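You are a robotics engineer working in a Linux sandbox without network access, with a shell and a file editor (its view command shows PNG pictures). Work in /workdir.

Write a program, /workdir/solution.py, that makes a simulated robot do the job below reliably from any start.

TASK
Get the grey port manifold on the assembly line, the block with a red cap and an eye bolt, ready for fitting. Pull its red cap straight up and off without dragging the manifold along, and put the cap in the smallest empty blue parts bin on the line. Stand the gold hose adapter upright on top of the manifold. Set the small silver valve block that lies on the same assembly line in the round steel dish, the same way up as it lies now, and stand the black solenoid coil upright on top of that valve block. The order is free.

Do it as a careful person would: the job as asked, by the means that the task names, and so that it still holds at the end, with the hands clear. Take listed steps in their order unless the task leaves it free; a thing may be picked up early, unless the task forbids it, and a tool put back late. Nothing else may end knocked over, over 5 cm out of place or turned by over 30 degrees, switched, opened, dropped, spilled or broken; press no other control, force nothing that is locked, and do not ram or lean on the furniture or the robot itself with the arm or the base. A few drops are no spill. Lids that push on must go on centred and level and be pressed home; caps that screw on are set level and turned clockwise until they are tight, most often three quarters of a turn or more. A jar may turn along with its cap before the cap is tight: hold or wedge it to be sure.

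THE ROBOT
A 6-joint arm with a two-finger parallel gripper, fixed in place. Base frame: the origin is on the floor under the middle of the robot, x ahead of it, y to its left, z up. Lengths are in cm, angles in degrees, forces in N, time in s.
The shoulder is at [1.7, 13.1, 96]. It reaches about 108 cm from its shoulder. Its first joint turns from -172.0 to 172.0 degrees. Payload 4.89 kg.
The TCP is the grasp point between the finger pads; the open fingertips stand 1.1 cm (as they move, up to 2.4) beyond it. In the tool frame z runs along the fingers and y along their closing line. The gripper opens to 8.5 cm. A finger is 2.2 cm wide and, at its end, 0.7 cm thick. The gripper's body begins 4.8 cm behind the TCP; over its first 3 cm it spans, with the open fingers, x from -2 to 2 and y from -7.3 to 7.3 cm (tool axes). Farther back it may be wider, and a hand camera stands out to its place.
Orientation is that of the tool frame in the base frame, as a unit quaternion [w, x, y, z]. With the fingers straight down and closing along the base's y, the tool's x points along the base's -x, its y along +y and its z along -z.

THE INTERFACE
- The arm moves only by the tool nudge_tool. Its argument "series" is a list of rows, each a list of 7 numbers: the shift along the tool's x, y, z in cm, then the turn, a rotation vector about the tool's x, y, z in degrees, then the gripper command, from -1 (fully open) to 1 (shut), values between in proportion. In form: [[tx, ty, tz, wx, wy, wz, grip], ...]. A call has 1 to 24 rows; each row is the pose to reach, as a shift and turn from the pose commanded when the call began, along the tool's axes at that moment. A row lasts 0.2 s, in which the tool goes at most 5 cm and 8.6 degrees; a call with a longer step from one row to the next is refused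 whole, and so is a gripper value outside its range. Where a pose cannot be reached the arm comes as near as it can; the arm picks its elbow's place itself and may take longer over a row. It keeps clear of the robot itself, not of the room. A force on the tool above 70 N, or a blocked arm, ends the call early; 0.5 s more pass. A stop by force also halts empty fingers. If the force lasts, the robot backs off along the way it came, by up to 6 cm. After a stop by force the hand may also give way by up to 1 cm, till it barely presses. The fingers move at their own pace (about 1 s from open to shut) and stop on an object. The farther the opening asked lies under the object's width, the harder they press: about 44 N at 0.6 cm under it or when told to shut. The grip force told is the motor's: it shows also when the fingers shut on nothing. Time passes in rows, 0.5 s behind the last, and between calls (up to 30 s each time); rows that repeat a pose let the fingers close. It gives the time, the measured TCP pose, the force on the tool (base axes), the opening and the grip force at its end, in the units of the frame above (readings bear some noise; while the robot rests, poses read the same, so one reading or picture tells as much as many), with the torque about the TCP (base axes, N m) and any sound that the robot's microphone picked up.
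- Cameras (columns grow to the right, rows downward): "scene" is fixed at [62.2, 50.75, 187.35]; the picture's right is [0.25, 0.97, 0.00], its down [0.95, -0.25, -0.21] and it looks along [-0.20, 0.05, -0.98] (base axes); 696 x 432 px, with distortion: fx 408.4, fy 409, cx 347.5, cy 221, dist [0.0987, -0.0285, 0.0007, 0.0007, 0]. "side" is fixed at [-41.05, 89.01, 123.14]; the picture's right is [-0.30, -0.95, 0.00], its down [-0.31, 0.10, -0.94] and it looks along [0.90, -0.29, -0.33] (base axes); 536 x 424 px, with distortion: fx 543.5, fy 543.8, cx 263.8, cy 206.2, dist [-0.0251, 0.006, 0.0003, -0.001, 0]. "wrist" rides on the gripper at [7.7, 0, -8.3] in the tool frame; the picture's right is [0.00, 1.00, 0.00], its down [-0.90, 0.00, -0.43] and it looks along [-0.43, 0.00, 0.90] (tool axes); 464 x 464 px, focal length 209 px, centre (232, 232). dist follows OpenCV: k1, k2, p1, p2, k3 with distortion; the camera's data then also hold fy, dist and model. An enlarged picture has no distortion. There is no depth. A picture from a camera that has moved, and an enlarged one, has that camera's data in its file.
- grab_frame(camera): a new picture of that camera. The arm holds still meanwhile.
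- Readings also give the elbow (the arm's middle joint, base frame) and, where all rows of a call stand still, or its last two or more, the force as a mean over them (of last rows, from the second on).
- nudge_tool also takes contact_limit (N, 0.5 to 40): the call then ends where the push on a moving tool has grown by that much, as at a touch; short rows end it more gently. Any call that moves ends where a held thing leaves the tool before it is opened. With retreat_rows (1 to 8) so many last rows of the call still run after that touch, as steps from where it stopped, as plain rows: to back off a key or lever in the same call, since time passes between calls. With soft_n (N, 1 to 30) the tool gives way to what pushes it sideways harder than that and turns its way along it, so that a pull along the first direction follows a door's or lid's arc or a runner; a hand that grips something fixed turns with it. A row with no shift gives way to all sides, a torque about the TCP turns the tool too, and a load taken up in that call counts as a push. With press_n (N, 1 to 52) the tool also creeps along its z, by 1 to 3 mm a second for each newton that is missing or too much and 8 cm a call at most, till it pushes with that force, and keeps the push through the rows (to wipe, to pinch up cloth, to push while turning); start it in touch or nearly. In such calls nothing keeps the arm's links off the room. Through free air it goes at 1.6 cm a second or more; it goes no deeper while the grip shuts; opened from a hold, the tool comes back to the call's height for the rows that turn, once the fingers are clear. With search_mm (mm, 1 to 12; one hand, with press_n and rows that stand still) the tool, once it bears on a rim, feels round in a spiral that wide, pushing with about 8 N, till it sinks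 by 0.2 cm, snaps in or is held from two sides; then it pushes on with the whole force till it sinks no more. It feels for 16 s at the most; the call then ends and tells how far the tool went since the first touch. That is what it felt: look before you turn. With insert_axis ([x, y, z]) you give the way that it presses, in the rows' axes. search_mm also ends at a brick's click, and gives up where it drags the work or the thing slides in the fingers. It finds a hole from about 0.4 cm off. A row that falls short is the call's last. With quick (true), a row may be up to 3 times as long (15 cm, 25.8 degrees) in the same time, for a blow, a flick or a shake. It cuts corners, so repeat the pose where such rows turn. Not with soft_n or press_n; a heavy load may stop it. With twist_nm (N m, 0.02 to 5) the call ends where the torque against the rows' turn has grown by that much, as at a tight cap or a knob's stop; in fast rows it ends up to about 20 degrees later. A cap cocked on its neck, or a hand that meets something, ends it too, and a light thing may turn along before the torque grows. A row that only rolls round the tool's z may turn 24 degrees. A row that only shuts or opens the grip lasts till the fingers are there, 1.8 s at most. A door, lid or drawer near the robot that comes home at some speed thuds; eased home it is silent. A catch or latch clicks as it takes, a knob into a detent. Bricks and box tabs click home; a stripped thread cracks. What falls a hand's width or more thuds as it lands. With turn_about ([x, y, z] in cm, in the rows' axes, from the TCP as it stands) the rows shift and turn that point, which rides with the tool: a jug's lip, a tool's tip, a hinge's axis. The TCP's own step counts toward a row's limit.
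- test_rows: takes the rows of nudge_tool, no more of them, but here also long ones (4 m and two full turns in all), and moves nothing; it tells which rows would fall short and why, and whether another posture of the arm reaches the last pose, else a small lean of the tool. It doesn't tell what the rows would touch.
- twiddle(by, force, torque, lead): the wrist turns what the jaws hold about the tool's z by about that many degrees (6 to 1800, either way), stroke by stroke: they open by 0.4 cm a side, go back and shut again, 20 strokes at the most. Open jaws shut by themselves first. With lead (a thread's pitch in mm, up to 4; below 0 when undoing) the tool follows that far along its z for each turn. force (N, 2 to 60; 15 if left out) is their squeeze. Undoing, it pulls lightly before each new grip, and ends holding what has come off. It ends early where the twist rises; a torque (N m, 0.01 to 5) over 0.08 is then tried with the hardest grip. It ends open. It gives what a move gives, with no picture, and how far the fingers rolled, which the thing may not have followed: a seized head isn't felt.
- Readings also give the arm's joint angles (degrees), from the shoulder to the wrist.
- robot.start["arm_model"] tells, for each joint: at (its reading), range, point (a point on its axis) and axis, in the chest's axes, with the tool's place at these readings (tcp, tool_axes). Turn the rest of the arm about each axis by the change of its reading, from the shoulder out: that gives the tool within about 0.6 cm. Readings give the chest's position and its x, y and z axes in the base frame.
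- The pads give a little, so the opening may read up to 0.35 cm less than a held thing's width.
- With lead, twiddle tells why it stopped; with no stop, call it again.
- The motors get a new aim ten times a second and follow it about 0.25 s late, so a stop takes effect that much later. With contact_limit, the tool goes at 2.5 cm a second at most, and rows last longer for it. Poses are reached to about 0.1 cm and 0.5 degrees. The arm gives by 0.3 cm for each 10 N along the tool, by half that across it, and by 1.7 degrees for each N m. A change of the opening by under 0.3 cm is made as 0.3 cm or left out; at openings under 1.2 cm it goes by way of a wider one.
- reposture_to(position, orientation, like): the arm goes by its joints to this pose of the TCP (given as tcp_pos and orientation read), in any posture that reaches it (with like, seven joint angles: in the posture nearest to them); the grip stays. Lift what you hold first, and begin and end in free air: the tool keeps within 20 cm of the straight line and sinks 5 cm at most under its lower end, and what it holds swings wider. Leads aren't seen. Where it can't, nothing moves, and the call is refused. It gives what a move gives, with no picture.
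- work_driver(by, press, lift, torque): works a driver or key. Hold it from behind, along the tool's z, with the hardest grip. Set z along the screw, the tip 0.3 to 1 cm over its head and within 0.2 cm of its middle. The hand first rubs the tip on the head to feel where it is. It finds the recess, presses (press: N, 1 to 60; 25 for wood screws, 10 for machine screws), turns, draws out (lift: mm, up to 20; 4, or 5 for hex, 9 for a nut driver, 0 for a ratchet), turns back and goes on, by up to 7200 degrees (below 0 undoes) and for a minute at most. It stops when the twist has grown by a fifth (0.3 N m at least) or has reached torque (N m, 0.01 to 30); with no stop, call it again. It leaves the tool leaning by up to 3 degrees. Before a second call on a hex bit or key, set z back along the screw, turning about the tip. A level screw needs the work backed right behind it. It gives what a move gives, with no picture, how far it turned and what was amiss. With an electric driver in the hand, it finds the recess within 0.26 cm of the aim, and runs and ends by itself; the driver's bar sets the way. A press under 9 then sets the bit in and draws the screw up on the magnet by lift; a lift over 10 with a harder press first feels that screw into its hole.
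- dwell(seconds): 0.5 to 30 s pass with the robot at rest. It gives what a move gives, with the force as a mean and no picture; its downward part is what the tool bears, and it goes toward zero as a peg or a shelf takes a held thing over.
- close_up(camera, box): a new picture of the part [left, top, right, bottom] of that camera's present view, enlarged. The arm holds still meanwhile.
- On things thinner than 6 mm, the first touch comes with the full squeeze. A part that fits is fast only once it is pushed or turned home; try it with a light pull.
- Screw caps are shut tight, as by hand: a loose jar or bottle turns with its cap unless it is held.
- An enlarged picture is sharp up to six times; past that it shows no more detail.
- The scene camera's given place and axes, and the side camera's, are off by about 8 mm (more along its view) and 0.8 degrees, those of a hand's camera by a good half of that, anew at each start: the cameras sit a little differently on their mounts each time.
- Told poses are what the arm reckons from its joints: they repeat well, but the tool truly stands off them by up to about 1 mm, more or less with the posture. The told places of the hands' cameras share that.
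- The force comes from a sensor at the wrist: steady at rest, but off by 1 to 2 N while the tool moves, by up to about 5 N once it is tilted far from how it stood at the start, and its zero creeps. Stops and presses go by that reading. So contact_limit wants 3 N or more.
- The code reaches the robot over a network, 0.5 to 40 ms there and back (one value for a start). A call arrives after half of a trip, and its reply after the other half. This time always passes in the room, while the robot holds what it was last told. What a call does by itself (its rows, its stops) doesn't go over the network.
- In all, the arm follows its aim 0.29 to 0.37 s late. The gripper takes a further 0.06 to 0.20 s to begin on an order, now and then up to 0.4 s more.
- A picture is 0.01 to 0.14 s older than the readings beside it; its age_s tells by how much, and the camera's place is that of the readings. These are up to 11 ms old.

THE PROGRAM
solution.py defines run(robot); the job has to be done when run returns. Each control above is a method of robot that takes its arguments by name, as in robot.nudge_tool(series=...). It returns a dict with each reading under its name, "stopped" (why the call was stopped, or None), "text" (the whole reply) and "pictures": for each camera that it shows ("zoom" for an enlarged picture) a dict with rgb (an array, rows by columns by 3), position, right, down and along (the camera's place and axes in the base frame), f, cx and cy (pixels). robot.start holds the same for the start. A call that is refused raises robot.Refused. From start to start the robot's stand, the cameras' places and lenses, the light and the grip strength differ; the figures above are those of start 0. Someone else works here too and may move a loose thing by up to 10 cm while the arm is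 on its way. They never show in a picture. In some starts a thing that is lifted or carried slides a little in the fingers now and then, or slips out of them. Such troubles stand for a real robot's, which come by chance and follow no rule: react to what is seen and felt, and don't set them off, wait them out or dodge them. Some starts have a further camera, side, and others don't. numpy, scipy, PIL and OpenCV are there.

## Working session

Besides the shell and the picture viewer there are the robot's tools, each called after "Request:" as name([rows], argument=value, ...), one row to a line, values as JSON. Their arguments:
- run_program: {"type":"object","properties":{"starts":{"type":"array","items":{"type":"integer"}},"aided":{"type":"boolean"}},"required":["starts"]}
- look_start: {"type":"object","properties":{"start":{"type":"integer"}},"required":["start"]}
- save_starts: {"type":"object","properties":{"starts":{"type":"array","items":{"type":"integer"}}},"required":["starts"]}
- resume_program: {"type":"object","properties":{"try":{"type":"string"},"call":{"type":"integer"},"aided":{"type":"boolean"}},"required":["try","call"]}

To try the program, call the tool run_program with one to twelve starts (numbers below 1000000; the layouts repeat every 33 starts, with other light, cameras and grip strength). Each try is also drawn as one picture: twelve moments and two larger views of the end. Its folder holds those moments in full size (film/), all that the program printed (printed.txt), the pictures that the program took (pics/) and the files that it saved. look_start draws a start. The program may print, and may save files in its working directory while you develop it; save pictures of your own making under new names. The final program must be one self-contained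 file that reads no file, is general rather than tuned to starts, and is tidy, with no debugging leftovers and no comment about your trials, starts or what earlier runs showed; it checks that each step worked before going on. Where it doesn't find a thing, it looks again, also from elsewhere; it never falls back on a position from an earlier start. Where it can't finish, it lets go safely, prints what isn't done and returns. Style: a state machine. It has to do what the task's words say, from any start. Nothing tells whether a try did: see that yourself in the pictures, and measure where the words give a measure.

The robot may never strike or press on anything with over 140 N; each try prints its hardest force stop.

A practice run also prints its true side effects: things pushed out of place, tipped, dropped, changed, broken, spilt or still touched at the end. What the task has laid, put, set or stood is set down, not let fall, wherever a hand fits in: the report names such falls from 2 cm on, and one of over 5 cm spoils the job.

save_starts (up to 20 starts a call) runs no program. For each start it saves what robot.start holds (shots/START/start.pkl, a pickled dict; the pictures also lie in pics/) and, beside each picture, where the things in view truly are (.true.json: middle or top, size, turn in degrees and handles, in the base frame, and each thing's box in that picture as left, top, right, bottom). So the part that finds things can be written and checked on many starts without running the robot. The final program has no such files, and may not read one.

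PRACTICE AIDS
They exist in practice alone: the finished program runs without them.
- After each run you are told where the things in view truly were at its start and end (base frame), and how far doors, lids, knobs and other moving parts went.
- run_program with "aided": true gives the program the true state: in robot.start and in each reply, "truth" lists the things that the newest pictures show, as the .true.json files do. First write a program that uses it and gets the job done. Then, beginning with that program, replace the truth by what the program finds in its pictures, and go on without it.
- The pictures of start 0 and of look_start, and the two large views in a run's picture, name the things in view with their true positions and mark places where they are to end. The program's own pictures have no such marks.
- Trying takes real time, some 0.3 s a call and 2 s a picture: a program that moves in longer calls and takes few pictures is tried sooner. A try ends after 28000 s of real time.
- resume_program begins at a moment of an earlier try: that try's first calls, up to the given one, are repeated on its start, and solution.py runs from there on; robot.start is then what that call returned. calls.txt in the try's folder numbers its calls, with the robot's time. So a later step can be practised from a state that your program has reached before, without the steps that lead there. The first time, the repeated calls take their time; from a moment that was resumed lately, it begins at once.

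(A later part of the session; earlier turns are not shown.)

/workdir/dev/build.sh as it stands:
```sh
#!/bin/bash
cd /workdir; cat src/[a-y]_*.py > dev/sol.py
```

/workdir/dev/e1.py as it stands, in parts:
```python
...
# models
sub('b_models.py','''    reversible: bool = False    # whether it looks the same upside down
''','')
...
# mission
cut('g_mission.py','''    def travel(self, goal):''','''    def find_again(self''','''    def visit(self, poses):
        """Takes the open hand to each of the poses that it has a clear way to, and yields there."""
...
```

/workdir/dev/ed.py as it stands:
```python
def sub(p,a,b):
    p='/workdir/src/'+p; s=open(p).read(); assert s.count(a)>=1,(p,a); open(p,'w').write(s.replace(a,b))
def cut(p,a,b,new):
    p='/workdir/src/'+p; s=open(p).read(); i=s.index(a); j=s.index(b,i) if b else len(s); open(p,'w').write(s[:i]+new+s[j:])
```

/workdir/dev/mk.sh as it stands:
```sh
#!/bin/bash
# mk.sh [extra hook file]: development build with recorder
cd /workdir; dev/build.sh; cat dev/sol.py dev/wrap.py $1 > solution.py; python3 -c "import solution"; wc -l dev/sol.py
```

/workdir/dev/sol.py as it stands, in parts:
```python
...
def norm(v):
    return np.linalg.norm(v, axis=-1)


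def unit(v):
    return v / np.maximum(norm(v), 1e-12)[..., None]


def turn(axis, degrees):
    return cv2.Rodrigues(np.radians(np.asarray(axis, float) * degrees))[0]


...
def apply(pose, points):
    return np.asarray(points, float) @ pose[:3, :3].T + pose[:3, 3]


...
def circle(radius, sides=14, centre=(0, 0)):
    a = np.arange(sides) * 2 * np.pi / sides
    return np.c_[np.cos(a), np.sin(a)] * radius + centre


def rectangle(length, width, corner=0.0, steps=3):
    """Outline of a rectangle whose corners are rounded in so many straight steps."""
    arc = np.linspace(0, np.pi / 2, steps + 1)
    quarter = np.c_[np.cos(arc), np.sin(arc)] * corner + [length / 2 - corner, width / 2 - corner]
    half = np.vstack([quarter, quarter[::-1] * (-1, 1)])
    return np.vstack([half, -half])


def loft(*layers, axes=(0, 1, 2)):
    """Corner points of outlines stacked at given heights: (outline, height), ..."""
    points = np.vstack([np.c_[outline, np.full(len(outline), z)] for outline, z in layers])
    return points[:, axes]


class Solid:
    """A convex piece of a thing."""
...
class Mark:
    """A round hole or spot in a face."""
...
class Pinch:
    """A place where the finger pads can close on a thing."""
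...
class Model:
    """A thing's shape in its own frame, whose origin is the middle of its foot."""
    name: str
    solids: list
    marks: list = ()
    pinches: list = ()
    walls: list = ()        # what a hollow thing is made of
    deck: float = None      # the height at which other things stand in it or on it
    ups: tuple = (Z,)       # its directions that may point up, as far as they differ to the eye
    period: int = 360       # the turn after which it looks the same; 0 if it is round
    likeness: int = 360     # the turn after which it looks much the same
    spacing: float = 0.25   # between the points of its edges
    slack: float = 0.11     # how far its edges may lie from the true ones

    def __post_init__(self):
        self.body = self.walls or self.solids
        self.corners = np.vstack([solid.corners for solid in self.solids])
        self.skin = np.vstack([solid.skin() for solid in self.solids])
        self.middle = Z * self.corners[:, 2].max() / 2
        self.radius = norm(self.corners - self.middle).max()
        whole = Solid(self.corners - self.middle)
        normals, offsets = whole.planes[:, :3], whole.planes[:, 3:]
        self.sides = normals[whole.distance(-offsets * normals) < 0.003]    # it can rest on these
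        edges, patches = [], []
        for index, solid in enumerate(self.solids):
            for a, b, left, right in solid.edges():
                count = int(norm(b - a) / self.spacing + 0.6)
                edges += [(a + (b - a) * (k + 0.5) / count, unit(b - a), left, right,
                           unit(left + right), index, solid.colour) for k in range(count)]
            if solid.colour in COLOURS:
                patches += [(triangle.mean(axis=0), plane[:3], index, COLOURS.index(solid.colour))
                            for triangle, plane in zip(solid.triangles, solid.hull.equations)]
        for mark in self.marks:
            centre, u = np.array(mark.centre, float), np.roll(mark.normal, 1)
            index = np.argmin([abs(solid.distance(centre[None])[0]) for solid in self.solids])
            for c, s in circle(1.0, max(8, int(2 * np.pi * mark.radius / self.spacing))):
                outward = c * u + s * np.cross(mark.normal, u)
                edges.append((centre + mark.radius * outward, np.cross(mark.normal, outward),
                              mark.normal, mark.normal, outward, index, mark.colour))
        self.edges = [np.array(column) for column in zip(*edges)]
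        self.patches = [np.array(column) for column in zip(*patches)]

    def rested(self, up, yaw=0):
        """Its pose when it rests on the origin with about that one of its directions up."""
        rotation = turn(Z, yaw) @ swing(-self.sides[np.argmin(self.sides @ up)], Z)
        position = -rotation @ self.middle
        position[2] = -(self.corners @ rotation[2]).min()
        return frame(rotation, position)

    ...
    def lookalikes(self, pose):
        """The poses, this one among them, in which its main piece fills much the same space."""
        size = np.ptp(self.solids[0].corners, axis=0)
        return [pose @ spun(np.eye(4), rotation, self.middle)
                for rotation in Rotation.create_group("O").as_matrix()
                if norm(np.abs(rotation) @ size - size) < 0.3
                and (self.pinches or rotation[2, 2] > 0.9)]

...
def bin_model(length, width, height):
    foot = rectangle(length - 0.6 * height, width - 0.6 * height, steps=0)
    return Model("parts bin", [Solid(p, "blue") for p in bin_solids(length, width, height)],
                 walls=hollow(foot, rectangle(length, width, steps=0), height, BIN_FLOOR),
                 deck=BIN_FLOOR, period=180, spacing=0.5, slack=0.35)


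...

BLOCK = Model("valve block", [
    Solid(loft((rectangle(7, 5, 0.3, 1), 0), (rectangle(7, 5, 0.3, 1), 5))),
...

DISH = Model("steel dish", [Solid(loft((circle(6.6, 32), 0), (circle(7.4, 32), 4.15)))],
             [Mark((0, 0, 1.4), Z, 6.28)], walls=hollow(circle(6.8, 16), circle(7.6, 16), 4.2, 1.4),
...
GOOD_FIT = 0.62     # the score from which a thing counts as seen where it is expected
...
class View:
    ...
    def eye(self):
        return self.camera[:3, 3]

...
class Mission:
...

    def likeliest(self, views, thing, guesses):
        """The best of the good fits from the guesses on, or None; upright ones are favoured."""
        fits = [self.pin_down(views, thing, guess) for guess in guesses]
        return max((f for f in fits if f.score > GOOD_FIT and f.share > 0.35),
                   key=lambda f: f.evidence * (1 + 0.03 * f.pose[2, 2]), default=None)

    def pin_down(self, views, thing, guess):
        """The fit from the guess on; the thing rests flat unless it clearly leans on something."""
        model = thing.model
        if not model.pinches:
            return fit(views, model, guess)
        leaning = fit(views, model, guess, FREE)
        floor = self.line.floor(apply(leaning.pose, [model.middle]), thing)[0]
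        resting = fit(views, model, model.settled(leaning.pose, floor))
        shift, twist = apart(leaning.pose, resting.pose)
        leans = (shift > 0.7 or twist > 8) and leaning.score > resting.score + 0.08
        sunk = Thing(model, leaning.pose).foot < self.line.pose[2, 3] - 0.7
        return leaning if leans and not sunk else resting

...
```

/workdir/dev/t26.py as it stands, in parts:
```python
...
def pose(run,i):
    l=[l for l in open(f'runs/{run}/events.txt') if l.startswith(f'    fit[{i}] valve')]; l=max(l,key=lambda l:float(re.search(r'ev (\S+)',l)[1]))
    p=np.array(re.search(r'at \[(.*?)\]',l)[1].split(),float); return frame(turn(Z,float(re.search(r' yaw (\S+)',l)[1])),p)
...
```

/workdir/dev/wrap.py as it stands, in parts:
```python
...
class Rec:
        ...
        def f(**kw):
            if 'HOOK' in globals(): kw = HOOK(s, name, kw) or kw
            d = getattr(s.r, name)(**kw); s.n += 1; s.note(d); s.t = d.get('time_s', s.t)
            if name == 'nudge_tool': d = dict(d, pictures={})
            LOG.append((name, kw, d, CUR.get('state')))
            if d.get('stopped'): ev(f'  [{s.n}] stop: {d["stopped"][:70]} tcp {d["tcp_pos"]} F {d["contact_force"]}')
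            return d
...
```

```bash
cd /workdir; export PYTHONPATH=/workdir/dev:$PYTHONPATH; python3 - <<'E'
from ed import *
sub('b_models.py','''    walls: list = ()        # what a hollow thing is made of
''','''    body: list = ()         # the pieces with which it touches things, if not its solids
''')
sub('b_models.py','''        self.body = self.walls or self.solids
        self.corners = np.vstack([solid.corners for solid in self.solids])
''','''        self.body = self.body or self.solids
        self.corners = np.vstack([solid.corners for solid in self.body])
''')
sub('b_models.py','walls=hollow','body=hollow')
cut('b_models.py','BLOCK = Model(','DISH = Model','''HOUSING = Solid(loft((rectangle(7, 5, 0.3, 1), 0), (rectangle(7, 5, 0.3, 1), 5)))
BORES = [(x, 0, 0.57, "black") for x in (-1.3, 1.3)] + [
    (x, y, 0.3, "grey") for x in (-2.7, 2.7) for y in (-1.7, 1.7)]

BLOCK = Model("valve block", [HOUSING] + [
    Solid(loft(*[(circle(1.2, 6, (0, 2.6)), end * x) for x in (3.5, 4.15)], axes=(2, 0, 1)), colour)
    for end, colour in ((-1, "gold"), (1, "black"))
], [Mark((x, y, z), normal, *looks) for x, y, *looks in BORES for z, normal in ((0, -Z), (5, Z))],
    [Pinch((0, 0, 2.5), axis, 5.0) for axis in (Y, Z)],
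    body=[HOUSING], deck=5.0, ups=(Z, Y, X, -X), likeness=180)

''')
cut('g_mission.py','''    def likeliest(self''','''    def pin_down''','''    def likeliest(self, views, thing, guesses):
        """The best of the good fits from the guesses on, or None. Between near equals, it is the
        one that lies as the thing would if it had toppled the way it has moved."""
        def merit(seen):
            moved = (apply(seen.pose, thing.model.middle) - thing.centre) * (1, 1, 0)
            toppled = turn(unit(np.cross(Z, moved)), min(45, 10 * norm(moved))) @ thing.pose[:3, :3]
            return seen.evidence + np.diag(toppled.T @ seen.pose[:3, :3]) @ (2, 2, 5)

        fits = [self.pin_down(views, thing, guess) for guess in guesses]
        good = [f for f in fits if f.score > GOOD_FIT and f.share > 0.35]
        return max(good, key=merit, default=None)

''')
E
dev/mk.sh dev/h.py; awk 'length>100' dev/sol.py; python3 - <<'E'
from util import *
for M in (S.BLOCK,S.DISH,S.COIL,S.bin_model(16.8,12.2,5.8)): print(M.name,M.middle,M.radius,M.corners.max(0),len(M.sides),len(M.lookalikes(np.eye(4))))
print(S.BLOCK.rested(S.X))
E
grep -B3 -A6 "!! Trouble('there is no" runs/022_start3/events.txt runs/022_start1/events.txt | grep -v "fit\[\|rate\[" | cut -c1-160; python3 dev/txt.py 022_start1 285 287 250
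```

```text
1574 dev/sol.py
valve block [0.  0.  2.5] 4.831148931672465 [3.5 2.5 5. ] 6 8
steel dish [0.  0.  2.1] 7.884795495128583 [7.6 7.6 4.2] 18 4
solenoid coil [0.  0.  2.6] 3.9072880620706734 [2.2 2.2 5.2] 10 8
parts bin [0.  0.  2.9] 10.778682665335314 [8.4 6.1 5.8] 6 2
[[ 0.   0.  -1.   2.5]
 [ 0.   1.   0.   0. ]
 [ 1.   0.   0.   3.5]
 [ 0.   0.   0.   1. ]]
runs/022_start3/events.txt-[262] t=235.1 cpu=41 approach valve block tcp [ 57.01  44.58 102.6 ] ang [100.   5.   0.] w 8.52 F [ 0.  -0.5 -0.6]
runs/022_start3/events.txt:  !! Trouble('there is no clear way for the hand')
runs/022_start3/events.txt-[262] t=235.1 cpu=41 recover valve block tcp [ 57.01  44.58 102.6 ] ang [100.   5.   0.] w 8.52 F [ 0.  -0.5 -0.6]
runs/022_start3/events.txt-[263] t=245.4 cpu=41 next_job valve block tcp [ 57.    44.57 102.61] ang [100.   5.  -0.] w 8.52 F [-0.1 -0.4  0. ]
runs/022_start3/events.txt-[263] t=245.4 cpu=41 locate valve block tcp [ 57.    44.57 102.61] ang [100.   5.  -0.] w 8.52 F [-0.1 -0.4  0. ]
--
runs/022_start1/events.txt-[285] t=273.6 cpu=38 carry valve block tcp [56.73 51.73 84.92] ang [19. 50. -0.] w 5.0 F [ 1.7 -2.1 -8. ]
runs/022_start1/events.txt:  !! Trouble('there is no way to set the valve block down')
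runs/022_start1/events.txt-[285] t=273.6 cpu=38 recover valve block tcp [56.73 51.73 84.92] ang [19. 50. -0.] w 5.0 F [ 1.7 -2.1 -8. ]
runs/022_start1/events.txt-[286] t=276.4 cpu=38 carry valve block tcp [56.73 51.73 84.91] ang [19. 50. -0.] w 5.0 F [ 1.6 -2.1 -8.1]
285 lift close_up {'camera': 'wrist', 'box': [101, 111, 390, 400]}
     1.61 times; it has an f, cx and cy of its own
286 recover dwell {'seconds': 2.0}
     time_s: 276.4 | tcp_pos: [56.73, 51.73, 84.91] | orientation: [0.414, -0.146, 0.896, 0.066] | contact_force: [1.6, -2.1, -8.1] | mean force: [1.68, -2.0, -8.14] | wrist_torque: [0.08, 0.39, 0.27] | grip_width: 5.0 | grasp_force: 31.0 | joint angles: [40.4, 42.7, 0.0
287 carry test_rows {'series': ([1.94, -0.58, 4.27, 0.17, 90.03, 4.26, 1.0], 20)}
     would fall short: row 14, 15, 16, 17, 18, 19 (row 14: joint 3 at its end (1 is at the shoulder); short by 0.7 cm and 4.0 degrees; another posture of the arm reaches the last pose)
```

Request:
run_program(starts=[1,2,4,6], aided=true)

```text
start 1: the program ran to its end; ended at 629 s after 596 calls; force stops 0; side effects: none; picture: runs/023_start1/film.png
truly, at the start (base frame, cm): port manifold middle [62.0, 10.0, 80.8], turned 0.0 degrees; port cap middle [65.0, 10.0, 84.7], turned 0.0 degrees; parts bin middle [76.5, 30.5, 81.0], turned 0.0 degrees; hose adapter middle [56.0, -5.0, 79.9], turned 0.0 degrees; valve block middle [79.3, -31.4, 80.5], turned 20.0 degrees; steel parts dish middle [56.0, -33.0, 80.1], turned 0.0 degrees; new solenoid coil middle [58.0, -16.6, 80.6], turned 0.0 degrees; assembly line stop button middle [36.5, -4.0, 76.5], slid to 0.0 (shut 0.0, open 1.0)
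truly, at the end (base frame, cm): port manifold middle [62.0, 10.0, 80.8], turned 0.0 degrees; port cap middle [76.5, 30.5, 79.4], turned -15.0 degrees; parts bin middle [76.5, 30.5, 81.0], turned 0.0 degrees; hose adapter middle [64.5, 9.9, 85.5], turned 0.0 degrees; valve block middle [55.8, -33.2, 81.9], turned 30.0 degrees; steel parts dish middle [56.0, -33.0, 80.1], turned 0.0 degrees; new solenoid coil middle [55.4, -32.7, 87.0], turned -150.0 degrees; ring spanner middle [71.8, -27.5, 78.5], turned 70.0 degrees
truly, parts that move: assembly line stop button slides from 0 (shut) to 10 (open) mm: 0 at the start, 0 to 0 on the way, 0 at the end
Setback in CARRY: dropped on purpose.
Setback in CARRY: dropped on purpose.
All done.

start 2: the program ran to its end; ended at 520 s after 468 calls; force stops 0; side effects: none; picture: runs/023_start2/film.png
truly, at the start (base frame, cm): port manifold middle [62.0, 20.0, 80.8], turned 0.0 degrees; port cap middle [65.0, 20.0, 84.7], turned 0.0 degrees; parts bin middle [76.5, 40.5, 81.0], turned 0.0 degrees; hose adapter middle [56.0, 5.0, 79.9], turned 0.0 degrees; valve block middle [79.3, -21.4, 80.5], turned 20.0 degrees; steel parts dish middle [56.0, -23.0, 80.1], turned 0.0 degrees; new solenoid coil middle [58.0, -6.6, 80.6], turned 0.0 degrees; lifting eye bolt middle [58.7, 20.0, 85.6], turned 0.0 degrees; assembly line stop button middle [36.5, 6.0, 76.5], slid to 0.0 (shut 0.0, open 1.0); ball bearing middle [77.3, -3.4, 78.9], turned 0.0 degrees; ring spanner middle [71.8, -17.5, 78.5], turned 70.0 degrees
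truly, at the end (base frame, cm): port manifold middle [62.0, 20.0, 80.8], turned 0.0 degrees; port cap middle [76.4, 40.6, 79.4], turned 29.0 degrees; parts bin middle [76.5, 40.5, 81.0], turned 0.0 degrees; hose adapter middle [64.4, 20.1, 85.5], turned 0.0 degrees; valve block middle [55.8, -23.1, 81.9], turned 30.0 degrees; steel parts dish middle [56.0, -23.0, 80.1], turned 0.0 degrees; new solenoid coil middle [55.1, -23.4, 87.0], turned -60.0 degrees; ring spanner middle [71.8, -17.5, 78.5], turned 70.0 degrees; ball bearing middle [77.3, -3.4, 78.9], turned 0.0 degrees
truly, parts that move: assembly line stop button slides from 0 (shut) to 10 (open) mm: 0 at the start, 0 to 0 on the way, 0 at the end
Setback in CARRY: dropped on purpose.
Setback in CARRY: dropped on purpose.
All done.

start 4: the program ran to its end; ended at 529 s after 439 calls; force stops 0; side effects: none; picture: runs/023_start4/film.png
truly, at the start (base frame, cm): port manifold middle [62.0, 10.0, 80.8], turned 0.0 degrees; port cap middle [65.0, 10.0, 84.7], turned 0.0 degrees; parts bin middle [76.5, 30.5, 81.0], turned 0.0 degrees; hose adapter middle [56.0, -5.0, 79.9], turned 0.0 degrees; valve block middle [79.3, -31.4, 80.5], turned 20.0 degrees; steel parts dish middle [56.0, -33.0, 80.1], turned 0.0 degrees; new solenoid coil middle [58.0, -16.6, 80.6], turned 0.0 degrees; lifting eye bolt middle [58.7, 10.0, 85.6], turned 0.0 degrees; ball bearing middle [77.3, -13.4, 78.9], turned 0.0 degrees; ring spanner middle [71.8, -27.5, 78.5], turned 70.0 degrees; assembly line stop button middle [36.5, -4.0, 76.5], slid to 0.0 (shut 0.0, open 1.0)
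truly, at the end (base frame, cm): port manifold middle [62.0, 10.0, 80.8], turned 0.0 degrees; port cap middle [76.4, 30.5, 79.4], turned -16.0 degrees; parts bin middle [76.5, 30.5, 81.0], turned 0.0 degrees; hose adapter middle [64.4, 10.0, 85.5], turned 0.0 degrees; valve block middle [55.7, -33.0, 81.9], turned -30.0 degrees; steel parts dish middle [56.0, -33.0, 80.1], turned 0.0 degrees; new solenoid coil middle [56.2, -33.3, 87.0], turned 60.0 degrees; ring spanner middle [71.8, -27.5, 78.5], turned 70.0 degrees; ball bearing middle [77.3, -13.4, 78.9], turned 0.0 degrees
truly, parts that move: assembly line stop button slides from 0 (shut) to 10 (open) mm: 0 at the start, 0 to 0 on the way, 0 at the end
Setback in CARRY: dropped on purpose.
Setback in CARRY: dropped on purpose.
All done.

start 6: the program ran to its end; ended at 500 s after 448 calls; force stops 0; side effects: none; picture: runs/023_start6/film.png
truly, at the start (base frame, cm): port manifold middle [33.2, 61.5, 80.8], turned 45.0 degrees; port cap middle [35.4, 63.6, 84.7], turned 45.0 degrees; parts bin middle [29.0, 86.2, 81.0], turned 45.0 degrees; hose adapter middle [39.6, 46.7, 79.9], turned 45.0 degrees; valve block middle [74.8, 44.5, 80.5], turned 65.0 degrees; steel parts dish middle [59.4, 26.9, 80.1], turned 45.0 degrees; new solenoid coil middle [49.2, 39.9, 80.6], turned 45.0 degrees; assembly line stop button middle [25.1, 33.6, 76.5], slid to 0.0 (shut 0.0, open 1.0); lifting eye bolt middle [30.9, 59.2, 85.6], turned 45.0 degrees
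truly, at the end (base frame, cm): port manifold middle [33.2, 61.5, 80.8], turned 45.0 degrees; port cap middle [28.9, 86.3, 79.4], turned 74.0 degrees; parts bin middle [29.0, 86.3, 81.0], turned 45.0 degrees; hose adapter middle [35.0, 63.2, 85.5], turned 46.0 degrees; valve block middle [59.3, 26.7, 81.9], turned 76.0 degrees; steel parts dish middle [59.4, 26.9, 80.1], turned 45.0 degrees; new solenoid coil middle [59.0, 26.1, 87.0], turned -14.0 degrees; ring spanner middle [66.7, 41.9, 78.5], turned 115.0 degrees
truly, parts that move: assembly line stop button slides from 0 (shut) to 10 (open) mm: 0 at the start, 0 to 0 on the way, 0 at the end
Setback in CARRY: dropped on purpose.
Setback in CARRY: dropped on purpose.
All done.
```

```bash
cd /workdir; dev/mk.sh; rm -rf src_v4; cp -r src src_v4
```

```text
1574 dev/sol.py
```

Request:
run_program(starts=[31,39,40,41,42,43,44,45,46,47,48,49], aided=true)

```text
start 31: the program ran to its end; ended at 285 s after 308 calls; force stops 0; side effects: none; picture: runs/024_start31/film.png
truly, at the start (base frame, cm): port manifold middle [62.0, 20.0, 80.8], turned 0.0 degrees; port cap middle [65.0, 20.0, 84.7], turned 0.0 degrees; parts bin middle [76.5, 40.5, 81.0], turned 0.0 degrees; hose adapter middle [56.0, 5.0, 79.9], turned 0.0 degrees; valve block middle [79.3, -21.4, 80.5], turned 20.0 degrees; steel parts dish middle [56.0, -23.0, 80.1], turned 0.0 degrees; new solenoid coil middle [58.0, -6.6, 80.6], turned 0.0 degrees; ring spanner middle [71.8, -17.5, 78.5], turned 70.0 degrees; ball bearing middle [77.3, -3.4, 78.9], turned 0.0 degrees; lifting eye bolt middle [58.7, 20.0, 85.6], turned 0.0 degrees; pump body middle [91.8, -20.0, 90.7], turned -90.0 degrees
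truly, at the end (base frame, cm): port manifold middle [62.0, 20.0, 80.8], turned 0.0 degrees; port cap middle [76.5, 40.4, 79.4], turned 15.0 degrees; parts bin middle [76.5, 40.5, 81.0], turned 0.0 degrees; hose adapter middle [64.4, 20.0, 85.5], turned 3.0 degrees; valve block middle [56.0, -23.0, 81.9], turned 15.0 degrees; steel parts dish middle [56.0, -23.0, 80.1], turned 0.0 degrees; new solenoid coil middle [56.3, -23.6, 87.0], turned 15.0 degrees; ring spanner middle [71.8, -17.5, 78.5], turned 70.0 degrees
truly, parts that move: assembly line stop button slides from 0 (shut) to 10 (open) mm: 0 at the start, 0 to 0 on the way, 0 at the end
All done.

start 39: the program ran to its end; ended at 283 s after 306 calls; force stops 0; side effects: none; picture: runs/024_start39/film.png
truly, at the start (base frame, cm): port manifold middle [33.2, 61.5, 80.8], turned 45.0 degrees; port cap middle [35.4, 63.6, 84.7], turned 45.0 degrees; parts bin middle [29.0, 86.2, 81.0], turned 45.0 degrees; hose adapter middle [39.6, 46.7, 79.9], turned 45.0 degrees; valve block middle [74.8, 44.5, 80.5], turned 65.0 degrees; steel parts dish middle [59.4, 26.9, 80.1], turned 45.0 degrees; new solenoid coil middle [49.2, 39.9, 80.6], turned 45.0 degrees; lifting eye bolt middle [30.9, 59.2, 85.6], turned 45.0 degrees; assembly line stop button middle [25.1, 33.6, 76.5], slid to 0.0 (shut 0.0, open 1.0); ring spanner middle [66.7, 41.9, 78.5], turned 115.0 degrees; ball bearing middle [60.6, 55.8, 78.9], turned 45.0 degrees
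truly, at the end (base frame, cm): port manifold middle [33.2, 61.5, 80.8], turned 45.0 degrees; port cap middle [29.0, 86.3, 79.4], turned 60.0 degrees; parts bin middle [29.0, 86.3, 81.0], turned 45.0 degrees; hose adapter middle [35.0, 63.0, 85.5], turned 46.0 degrees; valve block middle [59.3, 26.8, 81.9], turned 60.0 degrees; steel parts dish middle [59.4, 26.9, 80.1], turned 45.0 degrees; new solenoid coil middle [59.8, 26.4, 87.0], turned 60.0 degrees; ring spanner middle [66.7, 41.9, 78.5], turned 115.0 degrees
truly, parts that move: assembly line stop button slides from 0 (shut) to 10 (open) mm: 0 at the start, 0 to 0 on the way, 0 at the end
All done.

start 40: the program ran to its end; ended at 298 s after 317 calls; force stops 0; side effects: none; picture: runs/024_start40/film.png
truly, at the start (base frame, cm): port manifold middle [62.0, 10.0, 80.8], turned 0.0 degrees; port cap middle [65.0, 10.0, 84.7], turned 0.0 degrees; parts bin middle [76.5, 30.5, 81.0], turned 0.0 degrees; hose adapter middle [56.0, -5.0, 79.9], turned 0.0 degrees; valve block middle [79.3, -31.4, 80.5], turned 20.0 degrees; steel parts dish middle [56.0, -33.0, 80.1], turned 0.0 degrees; new solenoid coil middle [58.0, -16.6, 80.6], turned 0.0 degrees
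truly, at the end (base frame, cm): port manifold middle [62.0, 10.0, 80.8], turned 0.0 degrees; port cap middle [75.4, 30.6, 79.4], turned 30.0 degrees; parts bin middle [76.5, 30.5, 81.0], turned 0.0 degrees; hose adapter middle [64.4, 10.1, 85.5], turned 0.0 degrees; valve block middle [55.8, -32.9, 81.9], turned 15.0 degrees; steel parts dish middle [56.0, -33.0, 80.1], turned 0.0 degrees; new solenoid coil middle [56.0, -33.4, 87.0], turned 15.0 degrees; ring spanner middle [71.8, -27.5, 78.5], turned 70.0 degrees
truly, parts that move: assembly line stop button slides from 0 (shut) to 10 (open) mm: 0 at the start, 0 to 0 on the way, 0 at the end
All done.

start 41: the program ran to its end; ended at 289 s after 303 calls; force stops 0; side effects: none; picture: runs/024_start41/film.png
truly, at the start (base frame, cm): port manifold middle [62.0, 20.0, 80.8], turned 0.0 degrees; port cap middle [65.0, 20.0, 84.7], turned 0.0 degrees; parts bin middle [76.5, 40.5, 81.0], turned 0.0 degrees; hose adapter middle [56.0, 5.0, 79.9], turned 0.0 degrees; valve block middle [79.3, -21.4, 80.5], turned 20.0 degrees; steel parts dish middle [56.0, -23.0, 80.1], turned 0.0 degrees; new solenoid coil middle [58.0, -6.6, 80.6], turned 0.0 degrees; lifting eye bolt middle [58.7, 20.0, 85.6], turned 0.0 degrees; ball bearing middle [77.3, -3.4, 78.9], turned 0.0 degrees; assembly line stop button middle [36.5, 6.0, 76.5], slid to 0.0 (shut 0.0, open 1.0); ring spanner middle [71.8, -17.5, 78.5], turned 70.0 degrees
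truly, at the end (base frame, cm): port manifold middle [62.0, 20.0, 80.8], turned 0.0 degrees; port cap middle [76.4, 40.5, 79.4], turned -26.0 degrees; parts bin middle [76.5, 40.5, 81.0], turned 0.0 degrees; hose adapter middle [64.3, 20.0, 85.5], turned 0.0 degrees; valve block middle [55.7, -23.1, 81.9], turned 15.0 degrees; steel parts dish middle [56.0, -23.0, 80.1], turned 0.0 degrees; new solenoid coil middle [55.8, -23.7, 87.0], turned 15.0 degrees; ring spanner middle [71.8, -17.5, 78.5], turned 70.0 degrees
truly, parts that move: assembly line stop button slides from 0 (shut) to 10 (open) mm: 0 at the start, 0 to 0 on the way, 0 at the end
All done.

start 42: the program ran to its end; ended at 282 s after 303 calls; force stops 0; side effects: none; picture: runs/024_start42/film.png
truly, at the start (base frame, cm): port manifold middle [33.2, 61.5, 80.8], turned 45.0 degrees; port cap middle [35.4, 63.6, 84.7], turned 45.0 degrees; parts bin middle [29.0, 86.2, 81.0], turned 45.0 degrees; hose adapter middle [39.6, 46.7, 79.9], turned 45.0 degrees; valve block middle [74.7, 44.5, 80.5], turned 65.0 degrees; steel parts dish middle [59.4, 26.9, 80.1], turned 45.0 degrees; new solenoid coil middle [49.2, 39.9, 80.6], turned 45.0 degrees; ring spanner middle [66.7, 41.9, 78.5], turned 115.0 degrees
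truly, at the end (base frame, cm): port manifold middle [33.2, 61.5, 80.8], turned 45.0 degrees; port cap middle [29.0, 86.4, 79.4], turned 15.0 degrees; parts bin middle [29.0, 86.3, 81.0], turned 45.0 degrees; hose adapter middle [34.9, 63.2, 85.5], turned 46.0 degrees; valve block middle [59.3, 26.8, 81.9], turned 60.0 degrees; steel parts dish middle [59.4, 26.9, 80.1], turned 45.0 degrees; new solenoid coil middle [59.7, 26.5, 87.0], turned 60.0 degrees; ring spanner middle [66.7, 41.9, 78.5], turned 115.0 degrees; ball bearing middle [60.6, 55.8, 78.9], turned 45.0 degrees
truly, parts that move: assembly line stop button slides from 0 (shut) to 10 (open) mm: 0 at the start, 0 to 0 on the way, 0 at the end
All done.

start 43: the program ran to its end; ended at 285 s after 321 calls; force stops 0; side effects: none; picture: runs/024_start43/film.png
truly, at the start (base frame, cm): port manifold middle [62.0, 10.0, 80.8], turned 0.0 degrees; port cap middle [65.0, 10.0, 84.7], turned 0.0 degrees; parts bin middle [76.5, 30.5, 81.0], turned 0.0 degrees; hose adapter middle [56.0, -5.0, 79.9], turned 0.0 degrees; valve block middle [79.3, -31.4, 80.5], turned 20.0 degrees; steel parts dish middle [56.0, -33.0, 80.1], turned 0.0 degrees; new solenoid coil middle [58.0, -16.6, 80.6], turned 0.0 degrees; ring spanner middle [71.8, -27.5, 78.5], turned 70.0 degrees; assembly line stop button middle [36.5, -4.0, 76.5], slid to 0.0 (shut 0.0, open 1.0)
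truly, at the end (base frame, cm): port manifold middle [62.0, 10.0, 80.8], turned 0.0 degrees; port cap middle [75.1, 30.5, 79.4], turned 30.0 degrees; parts bin middle [76.5, 30.5, 81.0], turned 0.0 degrees; hose adapter middle [64.4, 10.1, 85.5], turned 0.0 degrees; valve block middle [55.6, -33.0, 81.9], turned 15.0 degrees; steel parts dish middle [56.0, -33.0, 80.1], turned 0.0 degrees; new solenoid coil middle [55.7, -33.6, 87.0], turned 15.0 degrees; ring spanner middle [71.8, -27.5, 78.5], turned 70.0 degrees
truly, parts that move: assembly line stop button slides from 0 (shut) to 10 (open) mm: 0 at the start, 0 to 0 on the way, 0 at the end
All done.

start 44: the program ran to its end; ended at 320 s after 338 calls; force stops 0; side effects: none; picture: runs/024_start44/film.png
truly, at the start (base frame, cm): port manifold middle [62.0, 20.0, 80.8], turned 0.0 degrees; port cap middle [65.0, 20.0, 84.7], turned 0.0 degrees; parts bin middle [76.5, 40.5, 81.0], turned 0.0 degrees; hose adapter middle [56.0, 5.0, 79.9], turned 0.0 degrees; valve block middle [79.3, -21.4, 80.5], turned 20.0 degrees; steel parts dish middle [56.0, -23.0, 80.1], turned 0.0 degrees; new solenoid coil middle [58.0, -6.6, 80.6], turned 0.0 degrees; lifting eye bolt middle [58.7, 20.0, 85.6], turned 0.0 degrees; ball bearing middle [77.3, -3.4, 78.9], turned 0.0 degrees; assembly line stop button middle [36.5, 6.0, 76.5], slid to 0.0 (shut 0.0, open 1.0); ring spanner middle [71.8, -17.5, 78.5], turned 70.0 degrees; pump body middle [91.0, 12.1, 90.7], turned -93.0 degrees
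truly, at the end (base frame, cm): port manifold middle [62.0, 20.0, 80.8], turned 0.0 degrees; port cap middle [76.4, 40.6, 79.4], turned 27.0 degrees; parts bin middle [76.5, 40.5, 81.0], turned 0.0 degrees; hose adapter middle [64.3, 20.0, 85.5], turned -90.0 degrees; valve block middle [56.1, -23.0, 81.9], turned 15.0 degrees; steel parts dish middle [56.0, -23.0, 80.1], turned 0.0 degrees; new solenoid coil middle [56.2, -23.6, 87.0], turned 16.0 degrees; ring spanner middle [71.8, -17.5, 78.5], turned 70.0 degrees; ball bearing middle [77.3, -3.4, 78.9], turned 0.0 degrees
truly, parts that move: assembly line stop button slides from 0 (shut) to 10 (open) mm: 0 at the start, 0 to 0 on the way, 0 at the end
Setback in CARRY: it slipped out of the fingers.
All done.

start 45: the program ran to its end; ended at 311 s after 363 calls; force stops 0; side effects: none; picture: runs/024_start45/film.png
truly, at the start (base frame, cm): port manifold middle [33.2, 61.5, 80.8], turned 45.0 degrees; port cap middle [35.4, 63.6, 84.7], turned 45.0 degrees; parts bin middle [29.0, 86.2, 81.0], turned 45.0 degrees; hose adapter middle [39.6, 46.7, 79.9], turned 45.0 degrees; valve block middle [74.8, 44.5, 80.5], turned 65.0 degrees; steel parts dish middle [59.4, 26.9, 80.1], turned 45.0 degrees; new solenoid coil middle [49.2, 39.9, 80.6], turned 45.0 degrees; lifting eye bolt middle [30.9, 59.2, 85.6], turned 45.0 degrees; assembly line stop button middle [25.1, 33.6, 76.5], slid to 0.0 (shut 0.0, open 1.0)
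truly, at the end (base frame, cm): port manifold middle [33.2, 61.5, 80.8], turned 45.0 degrees; port cap middle [28.1, 85.3, 79.4], turned 74.0 degrees; parts bin middle [29.0, 86.2, 81.0], turned 45.0 degrees; hose adapter middle [34.9, 63.2, 85.5], turned 45.0 degrees; valve block middle [59.5, 26.7, 81.9], turned 60.0 degrees; steel parts dish middle [59.4, 26.9, 80.1], turned 45.0 degrees; new solenoid coil middle [59.9, 26.2, 87.0], turned 60.0 degrees; ring spanner middle [66.7, 41.9, 78.5], turned 115.0 degrees; ball bearing middle [60.6, 55.8, 78.9], turned 45.0 degrees
truly, parts that move: assembly line stop button slides from 0 (shut) to 10 (open) mm: 0 at the start, 0 to 0 on the way, 0 at the end
Setback in SURVEY: not found: solenoid coil.
Setback in SURVEY: -152.01533811010916 is not a number from -150 to 150.
All done.

start 46: the program ran to its end; ended at 327 s after 332 calls; force stops 0; side effects: none; picture: runs/024_start46/film.png
truly, at the start (base frame, cm): port manifold middle [62.0, 10.0, 80.8], turned 0.0 degrees; port cap middle [65.0, 10.0, 84.7], turned 0.0 degrees; parts bin middle [76.5, 30.5, 81.0], turned 0.0 degrees; hose adapter middle [56.0, -5.0, 79.9], turned 0.0 degrees; valve block middle [79.3, -31.4, 80.5], turned 20.0 degrees; steel parts dish middle [56.0, -33.0, 80.1], turned 0.0 degrees; new solenoid coil middle [58.0, -16.6, 80.6], turned 0.0 degrees; ring spanner middle [71.8, -27.5, 78.5], turned 70.0 degrees; ball bearing middle [77.3, -13.4, 78.9], turned 0.0 degrees; assembly line stop button middle [36.5, -4.0, 76.5], slid to 0.0 (shut 0.0, open 1.0); lifting eye bolt middle [58.7, 10.0, 85.6], turned 0.0 degrees
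truly, at the end (base frame, cm): port manifold middle [62.0, 10.0, 80.8], turned 0.0 degrees; port cap middle [75.3, 30.5, 79.4], turned 29.0 degrees; parts bin middle [76.5, 30.5, 81.0], turned 0.0 degrees; hose adapter middle [64.4, 10.0, 85.5], turned 0.0 degrees; valve block middle [55.9, -33.1, 81.9], turned 14.0 degrees; steel parts dish middle [56.0, -33.0, 80.1], turned 0.0 degrees; new solenoid coil middle [56.0, -33.7, 87.0], turned 14.0 degrees; ring spanner middle [71.8, -27.5, 78.5], turned 70.0 degrees; ball bearing middle [77.3, -13.4, 78.9], turned 0.0 degrees
truly, parts that move: assembly line stop button slides from 0 (shut) to 10 (open) mm: 0 at the start, 0 to 0 on the way, 0 at the end
Setback in APPROACH: the hose adapter is no longer where it was.
All done.

start 47: the program ran to its end; ended at 337 s after 353 calls; force stops 0; side effects: none; picture: runs/024_start47/film.png
truly, at the start (base frame, cm): port manifold middle [62.0, 20.0, 80.8], turned 0.0 degrees; port cap middle [65.0, 20.0, 84.7], turned 0.0 degrees; parts bin middle [76.5, 40.5, 81.0], turned 0.0 degrees; hose adapter middle [56.0, 5.0, 79.9], turned 0.0 degrees; valve block middle [79.3, -21.4, 80.5], turned 20.0 degrees; steel parts dish middle [56.0, -23.0, 80.1], turned 0.0 degrees; new solenoid coil middle [58.0, -6.6, 80.6], turned 0.0 degrees; ring spanner middle [71.8, -17.5, 78.5], turned 70.0 degrees; ball bearing middle [77.3, -3.4, 78.9], turned 0.0 degrees
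truly, at the end (base frame, cm): port manifold middle [62.0, 20.0, 80.8], turned 0.0 degrees; port cap middle [76.4, 40.6, 79.4], turned -24.0 degrees; parts bin middle [76.5, 40.5, 81.0], turned 0.0 degrees; hose adapter middle [64.5, 20.1, 85.5], turned -1.0 degrees; valve block middle [55.9, -23.0, 81.9], turned -1.0 degrees; steel parts dish middle [56.0, -23.0, 80.1], turned 0.0 degrees; new solenoid coil middle [55.7, -23.5, 87.0], turned -1.0 degrees; ring spanner middle [71.7, -17.5, 78.5], turned 70.0 degrees
truly, parts that move: assembly line stop button slides from 0 (shut) to 10 (open) mm: 0 at the start, 0 to 0 on the way, 0 at the end
Setback in CARRY: the hand met something on its way.
All done.

start 48: the program ran to its end; ended at 281 s after 299 calls; force stops 0; side effects: none; picture: runs/024_start48/film.png
truly, at the start (base frame, cm): port manifold middle [33.2, 61.5, 80.8], turned 45.0 degrees; port cap middle [35.4, 63.6, 84.7], turned 45.0 degrees; parts bin middle [29.0, 86.2, 81.0], turned 45.0 degrees; hose adapter middle [39.6, 46.7, 79.9], turned 45.0 degrees; valve block middle [74.8, 44.5, 80.5], turned 65.0 degrees; steel parts dish middle [59.4, 26.9, 80.1], turned 45.0 degrees; new solenoid coil middle [49.2, 39.9, 80.6], turned 45.0 degrees; ring spanner middle [66.7, 41.9, 78.5], turned 115.0 degrees; ball bearing middle [60.6, 55.8, 78.9], turned 45.0 degrees; lifting eye bolt middle [30.9, 59.2, 85.6], turned 45.0 degrees; assembly line stop button middle [25.1, 33.6, 76.5], slid to 0.0 (shut 0.0, open 1.0); pump body middle [82.6, 54.3, 90.7], turned -45.0 degrees
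truly, at the end (base frame, cm): port manifold middle [33.2, 61.5, 80.8], turned 45.0 degrees; port cap middle [29.2, 86.4, 79.4], turned 30.0 degrees; parts bin middle [29.0, 86.2, 81.0], turned 45.0 degrees; hose adapter middle [35.0, 63.2, 85.5], turned 45.0 degrees; valve block middle [59.5, 26.9, 81.9], turned 60.0 degrees; steel parts dish middle [59.4, 26.9, 80.1], turned 45.0 degrees; new solenoid coil middle [59.9, 26.5, 87.0], turned 59.0 degrees; ring spanner middle [66.7, 41.9, 78.5], turned 115.0 degrees
truly, parts that move: assembly line stop button slides from 0 (shut) to 10 (open) mm: 0 at the start, 0 to 0 on the way, 0 at the end
All done.

start 49: the program ran to its end; ended at 285 s after 301 calls; force stops 0; side effects: none; picture: runs/024_start49/film.png
truly, at the start (base frame, cm): port manifold middle [62.0, 10.0, 80.8], turned 0.0 degrees; port cap middle [65.0, 10.0, 84.7], turned 0.0 degrees; parts bin middle [76.5, 30.5, 81.0], turned 0.0 degrees; hose adapter middle [56.0, -5.0, 79.9], turned 0.0 degrees; valve block middle [79.3, -31.4, 80.5], turned 20.0 degrees; steel parts dish middle [56.0, -33.0, 80.1], turned 0.0 degrees; new solenoid coil middle [58.0, -16.6, 80.6], turned 0.0 degrees; lifting eye bolt middle [58.7, 10.0, 85.6], turned 0.0 degrees; pump casing middle [94.0, 27.0, 92.0], turned -90.0 degrees
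truly, at the end (base frame, cm): port manifold middle [62.0, 10.0, 80.8], turned 0.0 degrees; port cap middle [76.3, 30.4, 79.4], turned -15.0 degrees; parts bin middle [76.5, 30.5, 81.0], turned 0.0 degrees; hose adapter middle [64.4, 9.9, 85.5], turned 0.0 degrees; valve block middle [55.8, -33.1, 81.9], turned 15.0 degrees; steel parts dish middle [56.0, -33.0, 80.1], turned 0.0 degrees; new solenoid coil middle [55.8, -33.8, 87.0], turned 15.0 degrees; ring spanner middle [71.8, -27.5, 78.5], turned 70.0 degrees; ball bearing middle [77.3, -13.4, 78.9], turned 0.0 degrees
truly, parts that move: assembly line stop button slides from 0 (shut) to 10 (open) mm: 0 at the start, 0 to 0 on the way, 0 at the end
All done.
```

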